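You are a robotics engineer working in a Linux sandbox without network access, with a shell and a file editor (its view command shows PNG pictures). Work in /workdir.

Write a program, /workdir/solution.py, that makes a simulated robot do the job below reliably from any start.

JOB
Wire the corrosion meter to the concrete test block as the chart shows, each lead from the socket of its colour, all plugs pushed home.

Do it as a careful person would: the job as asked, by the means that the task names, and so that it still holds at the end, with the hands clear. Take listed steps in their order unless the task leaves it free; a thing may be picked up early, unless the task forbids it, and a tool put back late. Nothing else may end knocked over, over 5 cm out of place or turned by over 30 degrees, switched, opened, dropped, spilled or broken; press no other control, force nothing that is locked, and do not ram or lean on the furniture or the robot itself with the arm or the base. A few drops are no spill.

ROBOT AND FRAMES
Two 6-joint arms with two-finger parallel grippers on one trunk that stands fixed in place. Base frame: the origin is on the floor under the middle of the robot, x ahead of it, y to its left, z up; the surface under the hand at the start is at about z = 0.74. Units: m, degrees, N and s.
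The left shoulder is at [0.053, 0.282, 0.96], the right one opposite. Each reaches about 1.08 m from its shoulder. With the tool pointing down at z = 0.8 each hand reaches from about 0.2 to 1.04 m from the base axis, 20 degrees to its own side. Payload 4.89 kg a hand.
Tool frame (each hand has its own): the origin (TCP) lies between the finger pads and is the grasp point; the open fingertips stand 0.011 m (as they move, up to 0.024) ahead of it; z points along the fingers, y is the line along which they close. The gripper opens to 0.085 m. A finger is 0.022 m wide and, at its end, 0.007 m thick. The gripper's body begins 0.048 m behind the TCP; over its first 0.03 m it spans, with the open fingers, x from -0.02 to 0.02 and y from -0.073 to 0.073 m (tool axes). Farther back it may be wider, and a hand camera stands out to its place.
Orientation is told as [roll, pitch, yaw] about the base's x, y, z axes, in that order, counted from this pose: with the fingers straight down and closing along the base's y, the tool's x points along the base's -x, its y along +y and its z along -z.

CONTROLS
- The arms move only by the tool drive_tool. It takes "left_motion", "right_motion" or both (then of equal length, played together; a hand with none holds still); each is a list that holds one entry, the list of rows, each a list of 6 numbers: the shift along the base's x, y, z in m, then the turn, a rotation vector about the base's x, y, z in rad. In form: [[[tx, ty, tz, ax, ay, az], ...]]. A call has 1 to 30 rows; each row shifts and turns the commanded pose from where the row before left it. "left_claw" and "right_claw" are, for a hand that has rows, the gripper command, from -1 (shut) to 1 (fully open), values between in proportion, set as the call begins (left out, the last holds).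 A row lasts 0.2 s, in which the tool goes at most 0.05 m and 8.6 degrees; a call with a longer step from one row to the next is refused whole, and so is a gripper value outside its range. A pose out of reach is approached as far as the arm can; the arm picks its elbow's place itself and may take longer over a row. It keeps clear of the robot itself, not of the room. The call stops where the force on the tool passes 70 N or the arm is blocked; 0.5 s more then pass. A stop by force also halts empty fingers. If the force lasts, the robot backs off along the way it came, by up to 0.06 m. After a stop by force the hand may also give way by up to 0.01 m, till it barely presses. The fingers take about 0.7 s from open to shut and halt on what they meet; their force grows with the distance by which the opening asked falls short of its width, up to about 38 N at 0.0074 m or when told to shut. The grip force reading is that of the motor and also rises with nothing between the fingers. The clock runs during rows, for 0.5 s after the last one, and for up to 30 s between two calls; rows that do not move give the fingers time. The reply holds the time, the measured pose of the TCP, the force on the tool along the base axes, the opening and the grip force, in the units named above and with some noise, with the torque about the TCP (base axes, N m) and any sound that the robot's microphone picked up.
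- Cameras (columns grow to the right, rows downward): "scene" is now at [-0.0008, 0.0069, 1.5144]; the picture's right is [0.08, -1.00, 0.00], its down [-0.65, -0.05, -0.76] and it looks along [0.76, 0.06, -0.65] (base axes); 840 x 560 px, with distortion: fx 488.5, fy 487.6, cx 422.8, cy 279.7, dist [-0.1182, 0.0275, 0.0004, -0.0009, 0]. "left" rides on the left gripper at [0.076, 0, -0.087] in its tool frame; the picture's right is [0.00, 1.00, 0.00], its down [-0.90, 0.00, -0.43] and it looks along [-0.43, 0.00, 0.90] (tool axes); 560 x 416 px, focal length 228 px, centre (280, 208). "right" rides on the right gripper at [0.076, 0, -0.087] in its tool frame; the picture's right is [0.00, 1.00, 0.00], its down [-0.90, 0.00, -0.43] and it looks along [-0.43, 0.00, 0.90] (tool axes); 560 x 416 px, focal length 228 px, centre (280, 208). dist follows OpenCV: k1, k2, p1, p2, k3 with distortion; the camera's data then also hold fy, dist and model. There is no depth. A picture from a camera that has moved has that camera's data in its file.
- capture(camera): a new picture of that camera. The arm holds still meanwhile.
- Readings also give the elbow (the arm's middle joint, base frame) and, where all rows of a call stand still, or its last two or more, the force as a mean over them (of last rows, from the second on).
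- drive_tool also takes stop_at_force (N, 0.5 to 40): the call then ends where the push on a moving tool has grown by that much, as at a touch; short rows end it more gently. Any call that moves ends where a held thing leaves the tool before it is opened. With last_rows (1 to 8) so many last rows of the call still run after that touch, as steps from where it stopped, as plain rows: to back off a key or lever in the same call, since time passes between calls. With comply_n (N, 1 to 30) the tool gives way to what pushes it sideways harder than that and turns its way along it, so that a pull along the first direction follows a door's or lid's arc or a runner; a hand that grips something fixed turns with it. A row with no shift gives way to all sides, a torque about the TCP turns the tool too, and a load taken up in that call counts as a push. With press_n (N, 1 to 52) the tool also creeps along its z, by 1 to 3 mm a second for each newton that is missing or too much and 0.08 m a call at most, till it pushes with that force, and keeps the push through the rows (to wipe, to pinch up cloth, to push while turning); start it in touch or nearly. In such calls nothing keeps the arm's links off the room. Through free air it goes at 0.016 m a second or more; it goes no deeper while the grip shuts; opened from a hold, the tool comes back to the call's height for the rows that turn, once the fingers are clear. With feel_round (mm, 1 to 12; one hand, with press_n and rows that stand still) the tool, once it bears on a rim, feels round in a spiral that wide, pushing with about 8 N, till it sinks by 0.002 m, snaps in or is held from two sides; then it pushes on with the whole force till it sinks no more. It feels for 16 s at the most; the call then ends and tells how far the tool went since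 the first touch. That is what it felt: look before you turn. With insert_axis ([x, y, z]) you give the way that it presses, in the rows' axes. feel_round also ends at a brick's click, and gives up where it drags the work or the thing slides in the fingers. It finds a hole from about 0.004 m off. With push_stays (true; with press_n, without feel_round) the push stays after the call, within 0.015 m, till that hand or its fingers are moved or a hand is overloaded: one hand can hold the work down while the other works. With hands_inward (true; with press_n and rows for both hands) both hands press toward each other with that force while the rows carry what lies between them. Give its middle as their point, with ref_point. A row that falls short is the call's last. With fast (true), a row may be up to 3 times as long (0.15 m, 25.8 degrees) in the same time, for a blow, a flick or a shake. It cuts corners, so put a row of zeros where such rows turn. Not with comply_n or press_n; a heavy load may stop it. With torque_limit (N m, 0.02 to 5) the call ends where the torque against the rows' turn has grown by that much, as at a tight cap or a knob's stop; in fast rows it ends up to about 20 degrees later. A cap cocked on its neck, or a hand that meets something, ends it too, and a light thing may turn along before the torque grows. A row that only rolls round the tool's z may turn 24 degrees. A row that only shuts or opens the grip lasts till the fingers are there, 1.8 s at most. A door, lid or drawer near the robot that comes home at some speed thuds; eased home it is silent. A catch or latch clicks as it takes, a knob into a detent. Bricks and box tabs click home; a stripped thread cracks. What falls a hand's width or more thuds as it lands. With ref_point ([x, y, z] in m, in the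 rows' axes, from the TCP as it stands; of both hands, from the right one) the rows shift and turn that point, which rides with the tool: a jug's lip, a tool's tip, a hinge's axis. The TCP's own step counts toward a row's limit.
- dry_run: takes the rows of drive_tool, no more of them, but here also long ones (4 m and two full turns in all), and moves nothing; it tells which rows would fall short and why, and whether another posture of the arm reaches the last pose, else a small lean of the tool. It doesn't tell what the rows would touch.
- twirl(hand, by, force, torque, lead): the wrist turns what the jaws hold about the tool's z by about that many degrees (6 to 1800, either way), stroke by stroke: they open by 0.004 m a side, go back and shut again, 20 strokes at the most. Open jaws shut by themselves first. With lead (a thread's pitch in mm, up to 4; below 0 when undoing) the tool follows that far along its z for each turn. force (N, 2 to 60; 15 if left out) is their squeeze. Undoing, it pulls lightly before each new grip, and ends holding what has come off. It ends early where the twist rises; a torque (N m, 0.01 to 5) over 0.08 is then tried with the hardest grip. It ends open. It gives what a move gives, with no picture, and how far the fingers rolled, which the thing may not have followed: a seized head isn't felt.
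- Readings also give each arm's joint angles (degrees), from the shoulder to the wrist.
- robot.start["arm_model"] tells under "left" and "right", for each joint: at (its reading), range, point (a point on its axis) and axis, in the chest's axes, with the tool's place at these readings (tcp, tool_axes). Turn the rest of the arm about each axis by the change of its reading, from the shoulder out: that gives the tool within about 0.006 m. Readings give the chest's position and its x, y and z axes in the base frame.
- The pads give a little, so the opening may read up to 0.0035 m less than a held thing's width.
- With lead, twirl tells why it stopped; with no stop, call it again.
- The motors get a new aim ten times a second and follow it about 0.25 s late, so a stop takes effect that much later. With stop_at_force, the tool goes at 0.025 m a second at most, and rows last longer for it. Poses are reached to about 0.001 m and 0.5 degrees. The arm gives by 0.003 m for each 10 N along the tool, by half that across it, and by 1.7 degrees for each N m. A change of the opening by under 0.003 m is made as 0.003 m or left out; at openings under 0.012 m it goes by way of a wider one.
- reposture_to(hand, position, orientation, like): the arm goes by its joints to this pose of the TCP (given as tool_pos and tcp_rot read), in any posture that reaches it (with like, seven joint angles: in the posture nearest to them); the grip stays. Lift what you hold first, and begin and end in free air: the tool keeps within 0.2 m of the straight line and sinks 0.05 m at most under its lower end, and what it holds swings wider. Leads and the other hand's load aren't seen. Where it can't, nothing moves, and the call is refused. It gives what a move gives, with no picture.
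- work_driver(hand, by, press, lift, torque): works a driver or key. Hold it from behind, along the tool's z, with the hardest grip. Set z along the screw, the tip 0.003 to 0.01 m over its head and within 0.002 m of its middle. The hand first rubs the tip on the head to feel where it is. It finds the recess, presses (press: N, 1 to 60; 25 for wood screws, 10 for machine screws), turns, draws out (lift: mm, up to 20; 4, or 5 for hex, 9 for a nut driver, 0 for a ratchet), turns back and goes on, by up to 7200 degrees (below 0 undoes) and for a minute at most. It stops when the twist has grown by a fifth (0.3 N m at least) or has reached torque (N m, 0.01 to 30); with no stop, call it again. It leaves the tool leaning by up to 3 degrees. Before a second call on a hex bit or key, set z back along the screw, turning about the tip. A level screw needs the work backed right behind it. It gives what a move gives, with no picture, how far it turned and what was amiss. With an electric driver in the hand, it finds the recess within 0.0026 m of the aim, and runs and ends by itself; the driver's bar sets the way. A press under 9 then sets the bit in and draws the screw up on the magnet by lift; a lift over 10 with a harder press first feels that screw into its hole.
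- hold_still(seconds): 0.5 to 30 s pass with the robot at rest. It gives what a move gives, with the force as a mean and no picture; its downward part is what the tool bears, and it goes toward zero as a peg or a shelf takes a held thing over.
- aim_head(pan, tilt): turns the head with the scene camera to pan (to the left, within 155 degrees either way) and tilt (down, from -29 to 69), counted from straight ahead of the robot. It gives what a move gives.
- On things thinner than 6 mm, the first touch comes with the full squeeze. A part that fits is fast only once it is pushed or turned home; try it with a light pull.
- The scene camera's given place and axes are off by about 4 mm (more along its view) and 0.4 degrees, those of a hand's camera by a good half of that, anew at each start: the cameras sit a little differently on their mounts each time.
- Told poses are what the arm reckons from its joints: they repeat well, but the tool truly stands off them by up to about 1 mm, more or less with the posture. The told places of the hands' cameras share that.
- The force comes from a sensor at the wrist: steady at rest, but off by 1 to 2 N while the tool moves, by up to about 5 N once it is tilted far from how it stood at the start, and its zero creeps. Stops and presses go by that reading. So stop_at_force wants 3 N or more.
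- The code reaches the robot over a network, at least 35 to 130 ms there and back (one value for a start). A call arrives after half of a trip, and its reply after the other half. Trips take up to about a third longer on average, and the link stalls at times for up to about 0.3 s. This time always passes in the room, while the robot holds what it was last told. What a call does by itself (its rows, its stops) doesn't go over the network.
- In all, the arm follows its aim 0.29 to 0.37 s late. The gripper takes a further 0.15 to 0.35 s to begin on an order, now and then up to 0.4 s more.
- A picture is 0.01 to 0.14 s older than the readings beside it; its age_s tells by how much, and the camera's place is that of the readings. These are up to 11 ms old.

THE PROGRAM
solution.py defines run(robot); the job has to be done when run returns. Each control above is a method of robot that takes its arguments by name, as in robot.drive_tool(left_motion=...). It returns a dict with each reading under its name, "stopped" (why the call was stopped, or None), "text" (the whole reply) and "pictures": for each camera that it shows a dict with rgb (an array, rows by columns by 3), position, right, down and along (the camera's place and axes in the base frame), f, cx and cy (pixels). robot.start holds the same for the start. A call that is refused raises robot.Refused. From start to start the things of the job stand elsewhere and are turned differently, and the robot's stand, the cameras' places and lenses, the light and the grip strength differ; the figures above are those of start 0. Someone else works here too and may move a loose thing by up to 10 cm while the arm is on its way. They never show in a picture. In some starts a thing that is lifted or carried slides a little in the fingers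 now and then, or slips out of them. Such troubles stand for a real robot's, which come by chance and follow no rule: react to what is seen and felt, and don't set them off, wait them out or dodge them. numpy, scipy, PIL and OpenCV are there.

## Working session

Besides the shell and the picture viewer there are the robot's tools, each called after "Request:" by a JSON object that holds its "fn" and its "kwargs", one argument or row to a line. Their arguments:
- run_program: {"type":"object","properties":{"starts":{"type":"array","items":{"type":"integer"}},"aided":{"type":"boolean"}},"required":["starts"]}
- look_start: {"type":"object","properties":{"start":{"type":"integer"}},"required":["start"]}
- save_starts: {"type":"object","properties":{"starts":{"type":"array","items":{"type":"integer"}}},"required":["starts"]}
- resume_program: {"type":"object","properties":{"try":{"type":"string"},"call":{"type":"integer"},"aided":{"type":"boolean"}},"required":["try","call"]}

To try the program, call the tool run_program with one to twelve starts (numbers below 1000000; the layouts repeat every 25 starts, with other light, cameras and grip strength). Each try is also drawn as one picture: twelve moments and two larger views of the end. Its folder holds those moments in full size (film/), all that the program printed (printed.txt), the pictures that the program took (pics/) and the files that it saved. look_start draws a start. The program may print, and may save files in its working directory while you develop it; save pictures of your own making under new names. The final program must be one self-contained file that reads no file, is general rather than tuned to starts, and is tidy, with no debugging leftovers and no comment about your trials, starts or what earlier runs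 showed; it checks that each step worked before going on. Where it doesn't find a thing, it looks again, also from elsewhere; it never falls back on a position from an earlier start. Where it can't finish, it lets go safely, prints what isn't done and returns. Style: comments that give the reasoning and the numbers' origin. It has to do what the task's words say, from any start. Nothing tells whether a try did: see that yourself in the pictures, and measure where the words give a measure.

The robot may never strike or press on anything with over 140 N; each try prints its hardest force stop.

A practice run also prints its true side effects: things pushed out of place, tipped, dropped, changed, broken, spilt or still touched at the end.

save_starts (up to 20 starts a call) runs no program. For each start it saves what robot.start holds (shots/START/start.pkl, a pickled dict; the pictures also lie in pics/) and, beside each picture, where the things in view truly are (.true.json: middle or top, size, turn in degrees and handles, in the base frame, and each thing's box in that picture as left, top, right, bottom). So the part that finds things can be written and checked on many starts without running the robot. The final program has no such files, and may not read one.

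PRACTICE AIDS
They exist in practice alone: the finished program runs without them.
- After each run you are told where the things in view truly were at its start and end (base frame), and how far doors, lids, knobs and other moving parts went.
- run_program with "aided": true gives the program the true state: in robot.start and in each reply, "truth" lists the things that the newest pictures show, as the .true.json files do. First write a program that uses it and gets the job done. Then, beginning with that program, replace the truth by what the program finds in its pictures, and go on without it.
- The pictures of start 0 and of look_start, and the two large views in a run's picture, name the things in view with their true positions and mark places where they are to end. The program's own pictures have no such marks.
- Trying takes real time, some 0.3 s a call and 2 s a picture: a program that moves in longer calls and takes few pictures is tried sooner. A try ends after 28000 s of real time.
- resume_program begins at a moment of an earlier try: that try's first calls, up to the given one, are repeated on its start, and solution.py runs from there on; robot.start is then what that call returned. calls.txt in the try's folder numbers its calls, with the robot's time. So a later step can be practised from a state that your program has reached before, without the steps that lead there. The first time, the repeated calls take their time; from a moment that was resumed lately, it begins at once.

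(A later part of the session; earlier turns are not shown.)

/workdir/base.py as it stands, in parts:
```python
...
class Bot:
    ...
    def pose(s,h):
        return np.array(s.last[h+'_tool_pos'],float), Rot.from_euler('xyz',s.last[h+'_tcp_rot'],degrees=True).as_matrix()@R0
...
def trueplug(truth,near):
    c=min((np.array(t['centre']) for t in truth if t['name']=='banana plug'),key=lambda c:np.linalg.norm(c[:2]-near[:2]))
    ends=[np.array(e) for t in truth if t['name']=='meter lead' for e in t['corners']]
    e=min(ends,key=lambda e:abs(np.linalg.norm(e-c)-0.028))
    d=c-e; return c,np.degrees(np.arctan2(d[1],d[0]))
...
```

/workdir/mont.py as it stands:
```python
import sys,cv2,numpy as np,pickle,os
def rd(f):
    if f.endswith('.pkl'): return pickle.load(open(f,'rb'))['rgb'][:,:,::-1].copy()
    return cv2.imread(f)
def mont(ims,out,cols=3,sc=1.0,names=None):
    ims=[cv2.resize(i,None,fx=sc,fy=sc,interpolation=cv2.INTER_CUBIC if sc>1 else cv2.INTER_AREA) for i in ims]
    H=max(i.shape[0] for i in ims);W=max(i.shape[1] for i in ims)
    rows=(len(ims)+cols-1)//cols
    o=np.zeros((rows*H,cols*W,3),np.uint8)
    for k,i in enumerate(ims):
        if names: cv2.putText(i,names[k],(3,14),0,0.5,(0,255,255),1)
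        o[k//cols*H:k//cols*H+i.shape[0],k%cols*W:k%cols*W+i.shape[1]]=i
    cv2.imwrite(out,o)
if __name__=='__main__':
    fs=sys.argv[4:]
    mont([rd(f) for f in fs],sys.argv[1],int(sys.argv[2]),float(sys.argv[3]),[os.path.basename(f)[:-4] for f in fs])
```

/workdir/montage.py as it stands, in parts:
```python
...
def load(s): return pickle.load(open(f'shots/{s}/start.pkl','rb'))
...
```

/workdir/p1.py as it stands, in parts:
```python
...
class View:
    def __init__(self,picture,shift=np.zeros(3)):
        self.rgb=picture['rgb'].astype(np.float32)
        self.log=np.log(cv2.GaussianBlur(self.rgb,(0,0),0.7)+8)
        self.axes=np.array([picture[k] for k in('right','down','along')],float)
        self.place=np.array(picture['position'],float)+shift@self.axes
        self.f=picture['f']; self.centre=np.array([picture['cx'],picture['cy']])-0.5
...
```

View /workdir/v/a.png

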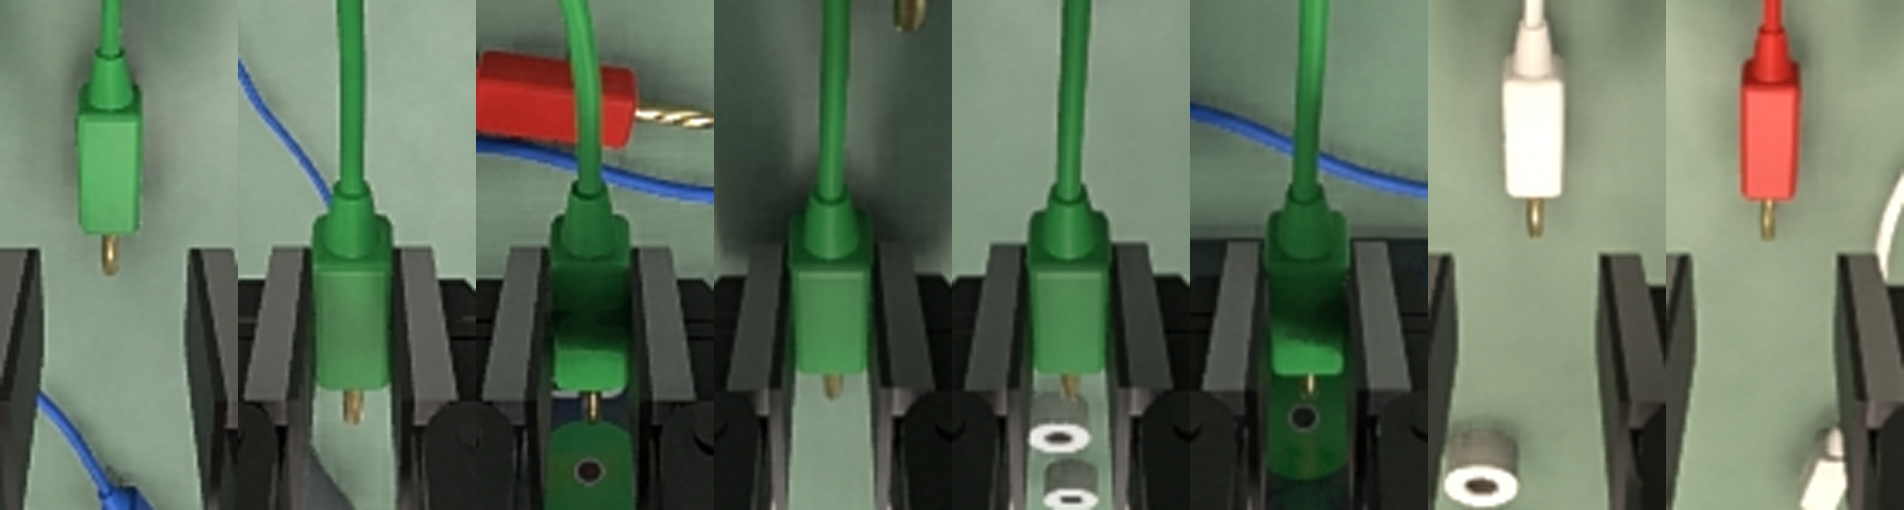

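```bash
mkdir -p /workdir/src && cd /workdir && cat > src/a_core.py <<'E'
"""Wire the corrosion meter to the concrete test block as the chart shows.

The left hand serves the meter and the right hand the block. Only the hand cameras are
used: they see the small parts from near by, and the arms never block them.
Lengths are in m, angles in degrees and forces in N.
"""
from dataclasses import dataclass
from itertools import permutations

import cv2
import numpy as np
from scipy.optimize import least_squares
from scipy.spatial.transform import Rotation
from scipy.special import expit

UP = np.array([0.0, 0.0, 1.0])

# The bench and the two panels. The sizes of all parts are measured from pictures of them.
BENCH = 0.74            # height of the bench top
BENCH_FRONT = 0.25      # from the panels' faces to the bench's front edge
SOCKET_HEIGHT = 0.05    # above the bench
SOCKET_PITCH = 0.05
DISC_RADIUS = 0.0125    # of the coloured disc round a socket
CASE = np.array([[0.0, -0.125, -SOCKET_HEIGHT], [0.15, 0.125, 0.062]])  # either device, from its row's middle
COLOURS = ("green", "blue", "white", "red")   # the meter's sockets, from left to right

# The chart's four terminal dots, and the piece of each line that rises straight from its dot.
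CHART_HEIGHT = 0.158
CHART_PITCH = 0.084
CHART_DOT = 0.011
CHART_STUB = (0.017, 0.020, 0.023)

# A plug, along its axis from the middle of its square body.
BODY_LENGTH = 0.032
BODY_WIDTH = 0.013
PIN_TIP = 0.034
RELIEF_END = -0.026
LYING = BENCH + BODY_WIDTH / 2

# The gripper.
OPEN = 0.085
FINGERTIP = 0.0235      # ahead of the TCP while the fingers are nearly shut
FINGER_WIDTH = 0.022


def unit(vectors):
    return vectors / np.linalg.norm(vectors, axis=-1, keepdims=True)


def heading(yaw):
    return np.array([np.cos(np.radians(yaw)), np.sin(np.radians(yaw)), 0.0])


def wrap(angle):
    return (angle + 180) % 360 - 180


def frame(yaw, pitch=0.0):
    """Axes (as columns) whose x points along yaw and rises by pitch."""
    return Rotation.from_euler("ZY", [yaw, -pitch], degrees=True).as_matrix()


FINGERS_DOWN = np.diag([-1.0, 1.0, -1.0])


def tool_axes(yaw, tilt):
    """The tool facing along yaw, its camera behind it and its fingers tilted forward."""
    return frame(yaw, tilt) @ FINGERS_DOWN


def box_corners(low, high):
    return np.array(np.meshgrid(*zip(low, high))).reshape(3, -1).T


E
cat > src/b_see.py <<'E'
# ---------------------------------------------------------------- pictures

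class View:
    """One picture of a hand camera. mount is the camera's error: a shift and a turn in its own axes."""

    def __init__(self, picture, mount):
        self.rgb = picture["rgb"].astype(np.float32)
        # In logarithms, brightness and colour cast are offsets that drop out of differences.
        self.log = np.log(cv2.GaussianBlur(self.rgb, (0, 0), 0.7) + 8)
        self.told = np.array(picture["position"]), np.array([picture[k] for k in ("right", "down", "along")])
        self.focal = picture["f"]
        self.middle = np.array([picture["cx"], picture["cy"]]) - 0.5
        self.remount(mount)

    def remount(self, mount):
        place, axes = self.told
        self.place = place + mount[:3] @ axes
        self.axes = Rotation.from_rotvec(mount[3:]).as_matrix() @ axes

    def pixels(self, points):
        seen = (points - self.place) @ self.axes.T
        return self.middle + self.focal * seen[..., :2] / np.maximum(seen[..., 2:], 1e-3)

    def rays(self):
        rows, columns = np.indices(self.rgb.shape[:2])
        slopes = (np.dstack([columns, rows]) - self.middle) / self.focal
        return np.dstack([slopes, np.ones_like(rows)]) @ self.axes

    def shows_box(self, origin, axes, low, high):
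        """Mask of the pixels whose rays pass through a box."""
        start, ways = (self.place - origin) @ axes, self.rays() @ axes + 1e-12
        first, second = (low - start) / ways, (high - start) / ways
        return np.minimum(first, second).max(2).clip(0) < np.maximum(first, second).min(2)


def sample(image, pixels, outside=0.0):
    shape = pixels.shape[:-1]
    places = pixels.reshape(-1, shape[-1], 2).astype(np.float32)
    values = cv2.remap(image, places, None, cv2.INTER_LINEAR, borderValue=[outside] * 4)
    return values.reshape(shape + image.shape[2:])


def level_grid(low, high, z, step):
    x, y = np.meshgrid(np.arange(low[0], high[0], step), np.arange(low[1], high[1], step), indexing="ij")
    return np.dstack([x, y, np.full_like(x, z)])


# ---------------------------------------------------------------- sockets and chart

# Weights on red, green and blue under which each disc stands out from its panel.
TINTS = {"green": (-0.5, 1, -0.5), "blue": (-1, 0, 1), "red": (1, -1, 0),
         "white": (1 / 3,) * 3, "grey": (-1 / 3,) * 3}


@dataclass
class Row:
    """Four upright discs side by side; yaw is the way into their face."""
    centre: np.ndarray
    yaw: float
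    pitch: float = SOCKET_PITCH

    def disc(self, index):
        return self.centre + (1.5 - index) * self.pitch * heading(self.yaw + 90)

    def rim(self, index, radius, count):
        angles = np.arange(count) * 2 * np.pi / count
        ring = np.outer(np.cos(angles), heading(self.yaw + 90)) + np.outer(np.sin(angles), UP)
        return self.disc(index) + radius * ring

    def local(self, points):
        return (points - self.centre) @ frame(self.yaw)


def find_row(view, tints, height, pitch, radius, x_range):
    """The best row of discs at that height above the bench, and the contrast of its faintest disc."""
    step = 0.002
    grid = level_grid((x_range[0], -0.7), (x_range[1], 0.7), BENCH + height, step)
    ring = Row(np.zeros(3), 0, 0).rim(0, radius, 8)
    inner, outer = (np.array([sample(view.log, view.pixels(grid + scale * r), np.nan) for r in ring])
                    for scale in (0.52, 1.32))
    # Lettering or a line may spoil one sample inside a disc and two outside it.
    contrast = {tint: np.sort(inner @ TINTS[tint], 0)[1] - np.sort(outer @ TINTS[tint], 0)[-3] for tint in set(tints)}
    in_view = np.isfinite(outer).all((0, 3))
    best, best_score = None, -np.inf
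    for yaw in range(-24, 25, 2):
        discs = []
        for index, tint in enumerate(tints):
            shift = Row(np.zeros(3), yaw, pitch).disc(index) / step
            discs.append(cv2.warpAffine(np.where(in_view, contrast[tint], -1).astype(np.float32),
                                        np.float32([[1, 0, -shift[1]], [0, 1, -shift[0]]]),
                                        in_view.shape[::-1], borderValue=-1))
        score = np.min(discs, 0) + 0.1 * np.mean(discs, 0)
        cell = np.unravel_index(score.argmax(), score.shape)
        if score[cell] > best_score:
            best, best_score = Row(grid[cell], yaw, pitch), score[cell]
    return best, best_score


def edge_offsets(image, pixels, normals, reach):
    """How far along each normal the image falls most steeply, to a fraction of a pixel."""
    steps = np.arange(-reach - 1, reach + 1.01, 0.25)
    profile = sample(image, pixels[:, None] + steps[:, None] * normals[:, None])
    fall = profile[:, :-8] - profile[:, 8:]
    near_peak = np.abs(np.arange(fall.shape[1]) - fall.argmax(1)[:, None]) <= 8
    weight = np.maximum(fall - 0.6 * fall.max(1, keepdims=True), 0) * near_peak + 1e-9
    return weight @ steps[4:-4] / weight.sum(1)


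def sight_discs(view, tints, row):
    """(index, rim pixels, outward normals) for each disc that the open fingers leave in view."""
    discs = []
    for index, tint in enumerate(tints):
        rim = view.pixels(row.rim(index, DISC_RADIUS, 24))
        normals = unit(np.roll(rim, 1, 0) - np.roll(rim, -1, 0))[:, ::-1] * [1, -1]
        normals *= np.sign(((rim - rim.mean(0)) * normals).sum(1))[:, None]
        # The open fingers fill the picture below row 240, but for 80 px to each side of its middle.
        sideways, lowest = np.abs(rim[:, 0] - view.middle[0]).max(), rim[:, 1].max()
        if lowest < 232 and sideways < 260 or lowest < 350 and sideways < 70:
            discs.append((index, view.rgb @ np.float32(TINTS[tint]), rim, normals))
    if not discs:
        return []
    # The row is known to a few millimetres only, so first slide all rims together onto the discs.
    shifts = np.mgrid[-14:15, -14:15].reshape(2, -1).T[:, None]
    fit = sum((sample(image, rim + shifts - 1.5 * normals) - sample(image, rim + shifts + 1.5 * normals)).sum(1)
              for _, image, rim, normals in discs)
    shift = shifts[fit.argmax()]
    return [(index, rim + shift + normals * edge_offsets(image, rim + shift, normals, 3)[:, None], normals)
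            for index, image, rim, normals in discs]


def calibrate(views, tints, row):
    """Fit the row and the camera's mount to views from several sides; also gives the misfit in px."""
    # The mount is good to about 2.5 mm and 0.25 degrees; a rim pixel is trusted to about 1 px.
    spread = np.array([0.0025] * 3 + [np.radians(0.25)] * 3)
    state = np.r_[row.centre, row.yaw, DISC_RADIUS, np.zeros(6)]

    def misfit(state):
        row = Row(state[:3], state[3])
        errors = [state[5:] / spread, [(state[2] - BENCH - SOCKET_HEIGHT) / 0.001]]
        for view, discs in zip(views, sightings):
            view.remount(state[5:])
            errors += [((view.pixels(row.rim(index, state[4], 24)) - rim) * normals).sum(1)
                       for index, rim, normals in discs]
        return np.concatenate(errors)

    for _ in range(2):
        sightings = [sight_discs(view, tints, row) for view in views]
        fit = least_squares(misfit, state, loss="soft_l1", x_scale=np.r_[[0.001] * 3, 1, 0.001, spread])
        state, row = fit.x, Row(fit.x[:3], fit.x[3])
    return row, state[5:], np.median(np.abs(fit.fun))


def read_chart(view, face):
    """The colours on the block's terminals from left to right, or None if the chart isn't clear."""
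    dots, contrast = find_row(view, ["grey"] * 4, CHART_HEIGHT, CHART_PITCH, CHART_DOT, (face + 0.1, face + 0.35))
    tints = []
    for index in range(4):
        stub = dots.disc(index) + np.outer(CHART_STUB, UP)
        line = sample(view.log, view.pixels(stub)).mean(0)
        paper = np.median(sample(view.log, view.pixels(dots.rim(index, 0.02, 16))), 0)
        tints.append({colour: (line - paper) @ TINTS[colour] for colour in ("green", "blue", "red")})
    # The white line has no tint: it is the one that is left.
    orders = sorted(((sum(tint.get(colour, 0) for tint, colour in zip(tints, order)), order)
                     for order in permutations(COLOURS)), reverse=True)
    print("chart", round(contrast, 2), dots, [round(o[0], 2) for o in orders[:2]])  #DEV
    return orders[0][1] if contrast > 0.3 and orders[0][0] - orders[1][0] > 0.15 else None


# ---------------------------------------------------------------- plugs

@dataclass
class Plug:
    colour: str
    centre: np.ndarray   # of the body
    yaw: float           # the way that the pin points
    score: float = 0.0   # how well its outline fits, 0 to 1
    covered: float = 0.0  # the share of its body that other leads hide


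def round_part(start, end, start_radius, end_radius):
    angles = np.arange(8) * np.pi / 4
    return np.array([(x, radius * np.cos(a), radius * np.sin(a))
                     for x, radius in ((start, start_radius), (end, end_radius)) for a in angles])


HALF_BODY = np.array([BODY_LENGTH, BODY_WIDTH, BODY_WIDTH]) / 2
BODY = box_corners(-HALF_BODY, HALF_BODY)
RELIEF = round_part(-HALF_BODY[0], RELIEF_END, 0.0045, 0.003)
CORD_END = round_part(RELIEF_END, RELIEF_END - 0.014, 0.002, 0.002)
PIN = round_part(HALF_BODY[0], PIN_TIP, 0.002, 0.002)


def outside_by(view, corners, pixels):
    """How far (px) each pixel lies outside the outline of a convex part; below 0 inside."""
    corners = view.pixels(corners)
    hull = corners[cv2.convexHull(corners.astype(np.float32), returnPoints=False)[:, 0]]
    normals = unit(np.roll(hull, -1, 0) - hull)[:, ::-1] * [1, -1]
    return (pixels @ normals.T - (hull * normals).sum(1)).max(1)


class LeadMaps:
    """How strongly each pixel of a view shows each lead's colour; hidden marks the pixels to ignore."""

    def __init__(self, view, hidden, bench):
        self.view = view
        self.visible = (~hidden).astype(np.float32)
        change = view.log - self.bench_tone(view.log, bench & ~hidden)
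        red, blue, light = change[..., 0] - change[..., 1], change[..., 2] - change[..., 1], change.mean(2)
        # Each map is scaled to about 1 by how that colour differs from the green bench.
        pale = (red > -0.02) & (red < 0.35) & (blue > 0.01) & (blue < 0.3)
        strengths = {"red": (red - 0.2) / 0.7,
                     "green": np.minimum(-red / 0.36, -blue / 0.28),
                     "blue": np.minimum(blue - 0.1, blue - red - 0.1) / 0.45,
                     "white": pale * np.minimum((red + blue) / 0.4 + light / 0.9, (light + 0.25) / 0.3)}
        self.maps = {colour: strength.clip(0, 1) * self.visible for colour, strength in strengths.items()}

    @staticmethod
    def bench_tone(log, bench):
        """The bench's own colour at each pixel: a local mean that weeds out what lies on it."""
        def blur(image):
            small = cv2.resize(image, None, fx=0.25, fy=0.25, interpolation=cv2.INTER_AREA)
            return cv2.resize(cv2.GaussianBlur(small, (0, 0), 4), log.shape[1::-1])

        tone = usual = np.median(log[bench], 0)
        for spread in (0.3, 0.15, 0.1):
            change = log - tone
            oddness = np.linalg.norm(change - 0.8 * change.mean(2, keepdims=True), axis=2)
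            weight = (bench / (1 + (oddness / spread) ** 4)).astype(np.float32)
            tone = (blur(log * weight[..., None]) + 1e-3 * usual) / (blur(weight)[..., None] + 1e-3)
        return tone

    def others(self, colour):
        return np.max([strength for other, strength in self.maps.items() if other != colour], 0)

    def fit(self, colour, pose, start, steps, prior=lambda state: []):
        """Fit a plug's outline; pose turns a state into its centre and axes. Gives state, score, covered."""
        def distance(state, parts):
            centre, axes = pose(state)
            return np.min([outside_by(self.view, centre + part @ axes.T, pixels) for part in parts], 0)

        def misfit(state):
            drawn = expit(-distance(state, (BODY, RELIEF, CORD_END)) / 0.6)
            return np.r_[weight * (drawn - shown), prior(state)]

        state, others = np.array(start, float), self.others(colour)
        for margin in (7, 4):
            centre, axes = pose(state)
            corners = self.view.pixels(centre + np.r_[BODY, CORD_END, PIN] @ axes.T)
            low = np.clip(corners.min(0) - margin, 0, None).astype(int)
            high = np.minimum(corners.max(0) + margin, self.visible.shape[::-1]).astype(int)
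            pixels = np.mgrid[low[0]:high[0], low[1]:high[1]].reshape(2, -1).T
            if len(pixels):
                pixels = pixels[distance(state, (BODY, RELIEF, PIN)) < margin]
            if len(pixels) < 50:
                return state, 0.0, 0.0
            at = pixels[:, 1], pixels[:, 0]
            body = distance(state, (BODY,)) < -1
            # Another lead may lie over this one, so where it shows nothing is known.
            weight = self.visible[at] * (1 - 2 * others[at]).clip(0)
            shown = self.maps[colour][at]
            level = np.percentile(shown[body], 70) if body.any() else 0
            shown = (shown / max(level, 0.45)).clip(0, 1)
            state = least_squares(misfit, state, x_scale=steps, max_nfev=15).x
        body = distance(state, (BODY,)) < -1
        around = distance(state, (BODY, RELIEF, CORD_END)) > 1.5
        relief = (distance(state, (RELIEF, CORD_END)) < 0) & (distance(state, (BODY,)) > 1)

        def mean(part):
            # What is hidden counts half against a plug.
            return (weight * shown)[part].sum() / ((weight[part] + 1).sum() / 2 + 1e-6)

        score = (mean(body) - 2 * mean(around)) * min(1.0, 0.5 + mean(relief))
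        return state, score, (others[at][body] > 0.5).mean() if body.any() else 0.0

    def lying_plugs(self, colour, low, high):
        """The plugs of a colour that lie on the bench between the corners low and high."""
        step = 0.001
        grid = level_grid(low, high, LYING, step)
        pixels = self.view.pixels(grid)
        # Over 11 mm a body fills the window, while a cord 4 mm thick fills under half of it.
        filled = cv2.blur(sample(self.maps[colour], pixels), (11, 11))
        plugs = []
        for _ in range(5):
            cell = np.unravel_index(filled.argmax(), filled.shape)
            if filled[cell] < 0.4:
                break
            cv2.circle(filled, (int(cell[1]), int(cell[0])), 26, 0, -1)
            centre, yaw = self.long_axis(colour, grid[cell])
            fits = [self.fit(colour, lambda s: (np.r_[s[:2], LYING], frame(s[2])),
                             (*centre[:2], yaw + turn), (step, step, 3)) for turn in (0, 180)]
            state, score, covered = max(fits, key=lambda fit: fit[1])
            print("    cand", colour, state.round(3), [round(f[1], 2) for f in fits], round(covered, 2)) if VERBOSE else None  #DEV
            plug = Plug(colour, np.r_[state[:2], LYING], wrap(state[2]), score, covered)
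            if score > 0.45:
                plugs.append(plug)
        return distinct(plugs)

    def long_axis(self, colour, near):
        """Rough middle and direction of the body that contains the point near."""
        body = level_grid((-0.015, -0.005), (0.0151, 0.0051), 0, 0.0025).reshape(-1, 3)
        tries = [(near + along * heading(yaw) + across * heading(yaw + 90), yaw) for yaw in range(0, 180, 10)
                 for along in np.arange(-0.012, 0.0121, 0.003) for across in (-0.002, 0, 0.002)]
        turned = {yaw: body @ frame(yaw).T for yaw in range(0, 180, 10)}
        points = np.array([centre + turned[yaw] for centre, yaw in tries])
        shown = self.maps[colour] + 0.4 * self.others(colour)
        return tries[sample(shown, self.view.pixels(points)).sum(1).argmax()]


def distinct(plugs):
    """The plugs by falling score, without second sightings of the same one."""
    kept = []
    for plug in sorted(plugs, key=lambda plug: -plug.score):
        if all(other.colour != plug.colour or np.linalg.norm(other.centre - plug.centre) > 0.02 for other in kept):
            kept.append(plug)
    return kept


E
cat > lib.py <<'E'
VERBOSE=False
import pickle,glob,sys,time
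exec(open('/workdir/src/a_core.py').read()); exec(open('/workdir/src/b_see.py').read())
from base import trueplug
from mont import mont
np.set_printoptions(precision=4,suppress=True,linewidth=170)
def ld(f): return pickle.load(open(f,'rb'))
E
cat > t6.py <<'E'
from lib import *
import lib
E=[]
for d in sorted(glob.glob('runs/007*')):
  rows={}
  for h,s in(('left',1),('right',-1)):
    f=glob.glob(d+f'/shot*{h}_survey.pkl')[0]
    c=np.array(ld(f)['read'][h+'_tool_pos'])+[0.094,-0.08*s,-0.19]; rows[h]=Row(c,0)
  print(d,read_chart(View(ld(glob.glob(d+'/*chart.pkl')[0]),np.zeros(6)),rows['left'].centre[0]))
  for f in sorted(glob.glob(d+'/*survey.pkl')+glob.glob(d+'/*hover.pkl')):
    t0=time.time()
    p=ld(f); v=View(p,np.zeros(6)); c=rows['left'].centre
    hid=np.zeros(v.rgb.shape[:2],bool); hid[235:]=True
    for r in rows.values(): hid|=v.shows_box(r.centre,frame(0),*CASE)
    bench=v.shows_box(c,frame(0),np.array([-0.245,-0.8,-0.051]),np.array([0.1,0.5,-0.05]))
    M=LeadMaps(v,hid,bench)
    P=[q for col in COLOURS for q in M.lying_plugs(col,c[:2]+[-0.25,-0.75],c[:2]+[0.08,0.45])]
    T=[trueplug(p['truth'],np.array(t['centre'])) for t in p['truth'] if t['name']=='banana plug']
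    T=[(q-0.004*heading(y),y) for q,y in T]
    for q in P:
        t=min(T,key=lambda t:np.linalg.norm(t[0]-q.centre)); e=(q.centre-t[0])@frame(t[1])*1e3
        if np.linalg.norm(e)>9 or abs(wrap(q.yaw-t[1]))>15: print('  BAD',f[-24:],q,e,t[1],v.pixels(q.centre))
        else: E.append([e[0],e[1],wrap(q.yaw-t[1]),q.score,q.covered,'hover' in f])
    for t in T:
        u=v.pixels(t[0])
        if 20<u[0]<540 and 20<u[1]<215 and not hid[int(u[1]),int(u[0])] and not any(np.linalg.norm(t[0]-q.centre)<0.009 for q in P): print('  MISS',f[-24:],t,u)
print(time.time()-t0)
E=np.array(E); print(len(E)); print(np.percentile(E,[0,5,25,50,75,95,100],axis=0))
E
python3 t6.py
```

```text
chart 0.66 Row(centre=array([1.0624, 0.046 , 0.898 ]), yaw=6, pitch=0.084) [np.float64(1.25), np.float64(1.16)]
runs/007_start13 None
  BAD 3/shot007_left_hover.pkl Plug(colour='white', centre=array([0.5594, 0.2352, 0.7465]), yaw=np.float64(3.2863051074333214), score=np.float32(0.57899976), covered=np.float64(0.0)) [32.0292 88.5084  0.5   ] 98.13010235415598 [382.365  226.5017]
chart 0.67 Row(centre=array([1.084, 0.058, 0.898]), yaw=-4, pitch=0.084) [np.float64(1.25), np.float64(1.2)]
runs/007_start14 None
  BAD 4/shot007_left_hover.pkl Plug(colour='blue', centre=array([0.8042, 0.2946, 0.7465]), yaw=np.float64(62.95771949416576), score=np.float32(0.7038326), covered=np.float64(0.008614976805831677)) [ 3.6408 -3.2444  0.5   ] 90.0 [ 1.0952 81.1272]
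  BAD shot011_right_survey.pkl Plug(colour='red', centre=array([0.7788, 0.0821, 0.7465]), yaw=np.float64(73.34934138261485), score=np.float32(0.49417797), covered=np.float64(0.13247863247863248)) [-122.0881    1.6618    0.5   ] 87.95459151111277 [523.777  163.0997]
chart 0.81 Row(centre=array([1.1221, 0.008 , 0.898 ]), yaw=6, pitch=0.084) [np.float64(1.2), np.float64(1.1)]
runs/007_start16 None
  BAD /shot005_left_survey.pkl Plug(colour='blue', centre=array([ 0.8612, -0.1481,  0.7465]), yaw=np.float64(-86.66914291907159), score=np.float32(0.6352182), covered=np.float64(0.0)) [9.1856 1.0255 0.5   ] -87.95459151111277 [ 17.9618 211.7172]
  BAD /shot005_left_survey.pkl Plug(colour='blue', centre=array([0.8685, 0.1   , 0.7465]), yaw=np.float64(-77.46819065460357), score=np.float32(0.48645967), covered=np.float64(0.0)) [-209.5807 -100.1927    0.5   ] 87.95459151111278 [176.1949 215.4763]
  MISS /shot005_left_survey.pkl (array([ 0.8599, -0.139 ,  0.746 ]), np.float64(-87.95459151111277)) [ 23.6546 210.7924]
  BAD 6/shot007_left_hover.pkl Plug(colour='white', centre=array([0.7047, 0.3081, 0.7465]), yaw=np.float64(-96.08080624751824), score=np.float32(0.5591049), covered=np.float64(0.0)) [-2.1976 -4.0847  0.5   ] 77.9052429229879 [203.5874  14.2934]
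  BAD 6/shot007_left_hover.pkl Plug(colour='red', centre=array([0.7798, 0.3114, 0.7465]), yaw=np.float64(-85.68786042461772), score=np.float32(0.5815415), covered=np.float64(0.002783300198807157)) [-1.4384 -4.0193  0.5   ] 87.95459151111278 [46.7993 16.138 ]
  BAD shot012_right_survey.pkl Plug(colour='white', centre=array([ 0.6846, -0.5687,  0.7465]), yaw=np.float64(-178.33382724142598), score=np.float32(0.49342617), covered=np.float64(0.0)) [301.8326  30.241    0.5   ] -92.04540848888723 [-1.8364 92.5083]
  BAD /shot014_right_hover.pkl Plug(colour='green', centre=array([ 0.7039, -0.1566,  0.7465]), yaw=np.float64(92.34735994247632), score=np.float32(0.5703926), covered=np.float64(0.0)) [-4.4252 -0.4816  0.5   ] -85.91438322002513 [356.8965  -1.9166]
  BAD /shot014_right_hover.pkl Plug(colour='white', centre=array([ 0.6157, -0.2886,  0.7465]), yaw=np.float64(-108.90070854018433), score=np.float32(0.53694767), covered=np.float64(0.0)) [ 24.3092 -48.6371   0.5   ] -92.04540848888723 [221.181  219.1089]
  BAD /shot016_right_hover.pkl Plug(colour='green', centre=array([ 0.7057, -0.1566,  0.7465]), yaw=np.float64(94.52504837889296), score=np.float32(0.5477559), covered=np.float64(0.0)) [-4.3435  1.2735  0.5   ] -85.91438322002513 [165.3361   7.4567]
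chart 0.81 Row(centre=array([ 1.0499, -0.122 ,  0.898 ]), yaw=6, pitch=0.084) [np.float64(0.55), np.float64(0.51)]
runs/007_start18 None
  BAD /shot005_left_survey.pkl Plug(colour='white', centre=array([ 0.6919, -0.2131,  0.7465]), yaw=np.float64(-98.46558613305865), score=np.float32(0.45288345), covered=np.float64(0.27941176470588236)) [ 9.6324 -8.4419  0.5   ] -123.11134196037206 [ -3.1019 133.737 ]
  BAD /shot013_right_hover.pkl Plug(colour='white', centre=array([ 0.8704, -0.3693,  0.7465]), yaw=np.float64(29.05343769608578), score=np.float32(0.80601764), covered=np.float64(0.0)) [-12.355  146.0698   0.5   ] -107.10272896905236 [588.9733 148.2774]
chart 0.8 Row(centre=array([ 1.1245, -0.01  ,  0.898 ]), yaw=-8, pitch=0.084) [np.float64(1.46), np.float64(1.23)]
runs/007_start2 ('white', 'red', 'green', 'blue')
  BAD /shot005_left_survey.pkl Plug(colour='blue', centre=array([ 0.8243, -0.0024,  0.7465]), yaw=np.float64(-66.87336732186156), score=np.float32(0.45082676), covered=np.float64(0.0847457627118644)) [-211.0213   17.8477    0.5   ] -75.46554491945986 [136.9703 189.8715]
  BAD shot012_right_survey.pkl Plug(colour='blue', centre=array([ 0.8428, -0.3065,  0.7465]), yaw=np.float64(-83.06388275968527), score=np.float32(0.507506), covered=np.float64(0.0)) [-14.3822   2.1012   0.5   ] -85.91438322002513 [255.9591 200.4429]
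chart 0.86 Row(centre=array([1.0541, 0.048 , 0.898 ]), yaw=0, pitch=0.084) [np.float64(1.41), np.float64(1.09)]
runs/007_start22 ('white', 'red', 'green', 'blue')
  BAD /shot005_left_survey.pkl Plug(colour='red', centre=array([0.7514, 0.0098, 0.7465]), yaw=np.float64(-89.36824053166879), score=np.float32(0.4840127), covered=np.float64(0.26635514018691586)) [-113.0336  -53.9709    0.5   ] 100.4914770123316 [171.9403 177.2554]
  BAD shot012_right_survey.pkl Plug(colour='red', centre=array([0.7538, 0.0151, 0.7465]), yaw=np.float64(-91.73144286653309), score=np.float32(0.47132483), covered=np.float64(0.22672064777327935)) [-108.2028  -57.3112    0.5   ] 100.4914770123316 [504.4998 175.2227]
chart 0.62 Row(centre=array([ 1.0444, -0.062 ,  0.898 ]), yaw=8, pitch=0.084) [np.float64(1.5), np.float64(1.16)]
runs/007_start35 ('white', 'red', 'green', 'blue')
chart 0.78 Row(centre=array([1.0801, 0.032 , 0.898 ]), yaw=-6, pitch=0.084) [np.float64(1.26), np.float64(0.88)]
runs/007_start37 ('white', 'red', 'green', 'blue')
  BAD /shot005_left_survey.pkl Plug(colour='green', centre=array([0.709 , 0.0892, 0.7465]), yaw=np.float64(-62.37271746976563), score=np.float32(0.49465108), covered=np.float64(0.0)) [-102.1671   63.2565    0.5   ] 87.95459151111277 [188.0956 145.2216]
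  BAD 7/shot007_left_hover.pkl Plug(colour='white', centre=array([0.5714, 0.2703, 0.7465]), yaw=np.float64(-99.44434800816225), score=np.float32(0.46630096), covered=np.float64(0.0)) [ 17.3025 112.6148  -0.5   ] 90.0 [418.0689 210.6237]
  BAD /shot014_right_hover.pkl Plug(colour='blue', centre=array([ 0.7052, -0.2058,  0.7465]), yaw=np.float64(70.95503398333699), score=np.float32(0.6083982), covered=np.float64(0.0)) [-0.3907 -0.2189  0.5   ] -108.43494882292204 [322.1106  -0.0238]
chart 0.54 Row(centre=array([ 1.0362, -0.12  ,  0.898 ]), yaw=0, pitch=0.084) [np.float64(0.7), np.float64(0.7)]
runs/007_start4 None
  BAD /shot005_left_survey.pkl Plug(colour='blue', centre=array([ 0.7311, -0.2454,  0.7465]), yaw=np.float64(-82.61439626187126), score=np.float32(0.61026204), covered=np.float64(0.0)) [-17.4587  -3.1641   0.5   ] -79.8753283446022 [ -6.4741 166.6845]
  BAD /shot005_left_survey.pkl Plug(colour='red', centre=array([ 0.7909, -0.2752,  0.7465]), yaw=np.float64(-103.27033993294435), score=np.float32(0.4857277), covered=np.float64(0.12087912087912088)) [-2.0048  5.7997  0.5   ] -81.86989764584402 [ -4.9912 204.7684]
  BAD /shot005_left_survey.pkl Plug(colour='red', centre=array([ 0.8163, -0.1827,  0.7465]), yaw=np.float64(69.88747142872921), score=np.float32(0.46957722), covered=np.float64(0.028112449799196786)) [-90.0472  44.0369   0.5   ] -81.86989764584402 [ 61.7602 219.0825]
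  BAD shot011_right_survey.pkl Plug(colour='blue', centre=array([ 0.7215, -0.1167,  0.7465]), yaw=np.float64(-112.17141297291471), score=np.float32(0.45133325), covered=np.float64(0.0)) [-145.8653   10.0073    0.5   ] -79.8753283446022 [421.3538 155.5591]
  BAD shot011_right_survey.pkl Plug(colour='red', centre=array([ 0.795 , -0.2757,  0.7465]), yaw=np.float64(103.74069228228223), score=np.float32(0.45616692), covered=np.float64(0.4067796610169492)) [-1.0069  9.848   0.5   ] -81.86989764584402 [305.3799 203.5355]
chart 0.65 Row(centre=array([ 1.0541, -0.12  ,  0.898 ]), yaw=0, pitch=0.084) [np.float64(1.16), np.float64(1.14)]
runs/007_start44 None
  BAD /shot005_left_survey.pkl Plug(colour='green', centre=array([ 0.7988, -0.3693,  0.7465]), yaw=np.float64(-79.85826304181688), score=np.float32(0.94946265), covered=np.float64(0.0)) [-8.6485 -3.9952  0.5   ] -79.8753283446022 [  0.7267 208.7517]
  BAD /shot005_left_survey.pkl Plug(colour='green', centre=array([ 0.7438, -0.0753,  0.7465]), yaw=np.float64(126.37392503090757), score=np.float32(0.47727352), covered=np.float64(0.08187134502923976)) [-102.6563   -3.7703    0.5   ] 102.52880770915152 [181.6083 174.2686]
  BAD 4/shot008_left_hover.pkl Plug(colour='white', centre=array([0.5657, 0.2056, 0.7465]), yaw=np.float64(-103.09789294032998), score=np.float32(0.5342097), covered=np.float64(0.0)) [17.9364 99.3799  0.5   ] 100.49147701233161 [402.2629 211.3388]
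  BAD 4/shot008_left_hover.pkl Plug(colour='white', centre=array([0.5711, 0.1385, 0.7465]), yaw=np.float64(98.68152260414513), score=np.float32(0.5026173), covered=np.float64(0.0)) [60.0396 40.9638  0.5   ] 92.04540848888723 [448.4456 128.8104]
  MISS 4/shot009_left_hover.pkl (array([0.6141, 0.08  , 0.746 ]), np.float64(92.04540848888723)) [502.3638  40.9068]
chart 0.73 Row(centre=array([ 1.0338, -0.126 ,  0.898 ]), yaw=-2, pitch=0.084) [np.float64(1.12), np.float64(1.1)]
runs/007_start46 None
  BAD /shot005_left_survey.pkl Plug(colour='green', centre=array([0.693 , 0.1006, 0.7465]), yaw=np.float64(-109.08803652698793), score=np.float32(0.45032066), covered=np.float64(0.09734513274336283)) [-39.4199  -8.2588  -0.5   ] 122.00538320808352 [233.9719 138.0238]
chart 0.8 Row(centre=array([ 1.0437, -0.068 ,  0.898 ]), yaw=-8, pitch=0.084) [np.float64(1.36), np.float64(0.95)]
runs/007_start8 ('white', 'red', 'green', 'blue')
  BAD /shot005_left_survey.pkl Plug(colour='white', centre=array([ 0.6505, -0.179 ,  0.7465]), yaw=np.float64(70.91368306818529), score=np.float32(0.45017034), covered=np.float64(0.24468085106382978)) [-108.4163  -82.7198    0.5   ] -94.08561677997488 [50.0971 99.6142]
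  BAD 8/shot007_left_hover.pkl Plug(colour='white', centre=array([0.6505, 0.1495, 0.7465]), yaw=np.float64(-92.32185458821073), score=np.float32(0.45952308), covered=np.float64(0.0)) [-0.5726  0.2207 -3.5   ] 85.91438322002513 [282.8548  38.0711]
  BAD /shot015_right_hover.pkl Plug(colour='green', centre=array([ 0.6664, -0.3041,  0.7465]), yaw=np.float64(-92.14014094570331), score=np.float32(0.4670028), covered=np.float64(0.0)) [-21.9258   0.2906   0.5   ] -87.95459151111278 [208.7717 210.0665]
1.6537883281707764
210
[[-7.4788 -7.8316 -3.68    0.4979  0.      0.    ]
 [-4.9599 -4.3082 -2.3101  0.7847  0.      0.    ]
 [-1.8766 -1.7529 -1.0249  0.9328  0.      0.    ]
 [-0.3721 -0.2192 -0.2114  0.9735  0.      1.    ]
 [ 0.8003  1.2516  0.9473  0.9901  0.      1.    ]
 [ 3.0201  3.9487  2.6129  0.9985  0.0027  1.    ]
 [ 6.2082  7.1971  6.4518  1.      0.1369  1.    ]]
```

```bash
cd /workdir && cat > t7.py <<'E'
from lib import *
ims=[]
for d in sorted(glob.glob('runs/007*')):
    p=ld(glob.glob(d+'/*chart.pkl')[0]); v=View(p,np.zeros(6)); face=p['read']['left_tool_pos'][0]
    dots,c=find_row(v,["grey"]*4,CHART_HEIGHT,CHART_PITCH,CHART_DOT,(face+0.1,face+0.35))
    u=v.pixels(dots.centre).astype(int); o=u-[95,30]
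    im=cv2.resize(p['rgb'][o[1]:o[1]+75,o[0]:o[0]+190,::-1],None,fx=3,fy=3,interpolation=cv2.INTER_CUBIC)
    for i in range(4):
        for q in np.r_[dots.rim(i,CHART_DOT,8),dots.disc(i)+np.outer(CHART_STUB,UP)]:
            cv2.circle(im,tuple(((v.pixels(q)-o+.5)*3).astype(int).tolist()),1,(255,0,255),-1)
    ims.append(im)
mont(ims,'v/a.png',3)
E
python3 t7.py
```

```text
(no output)
```

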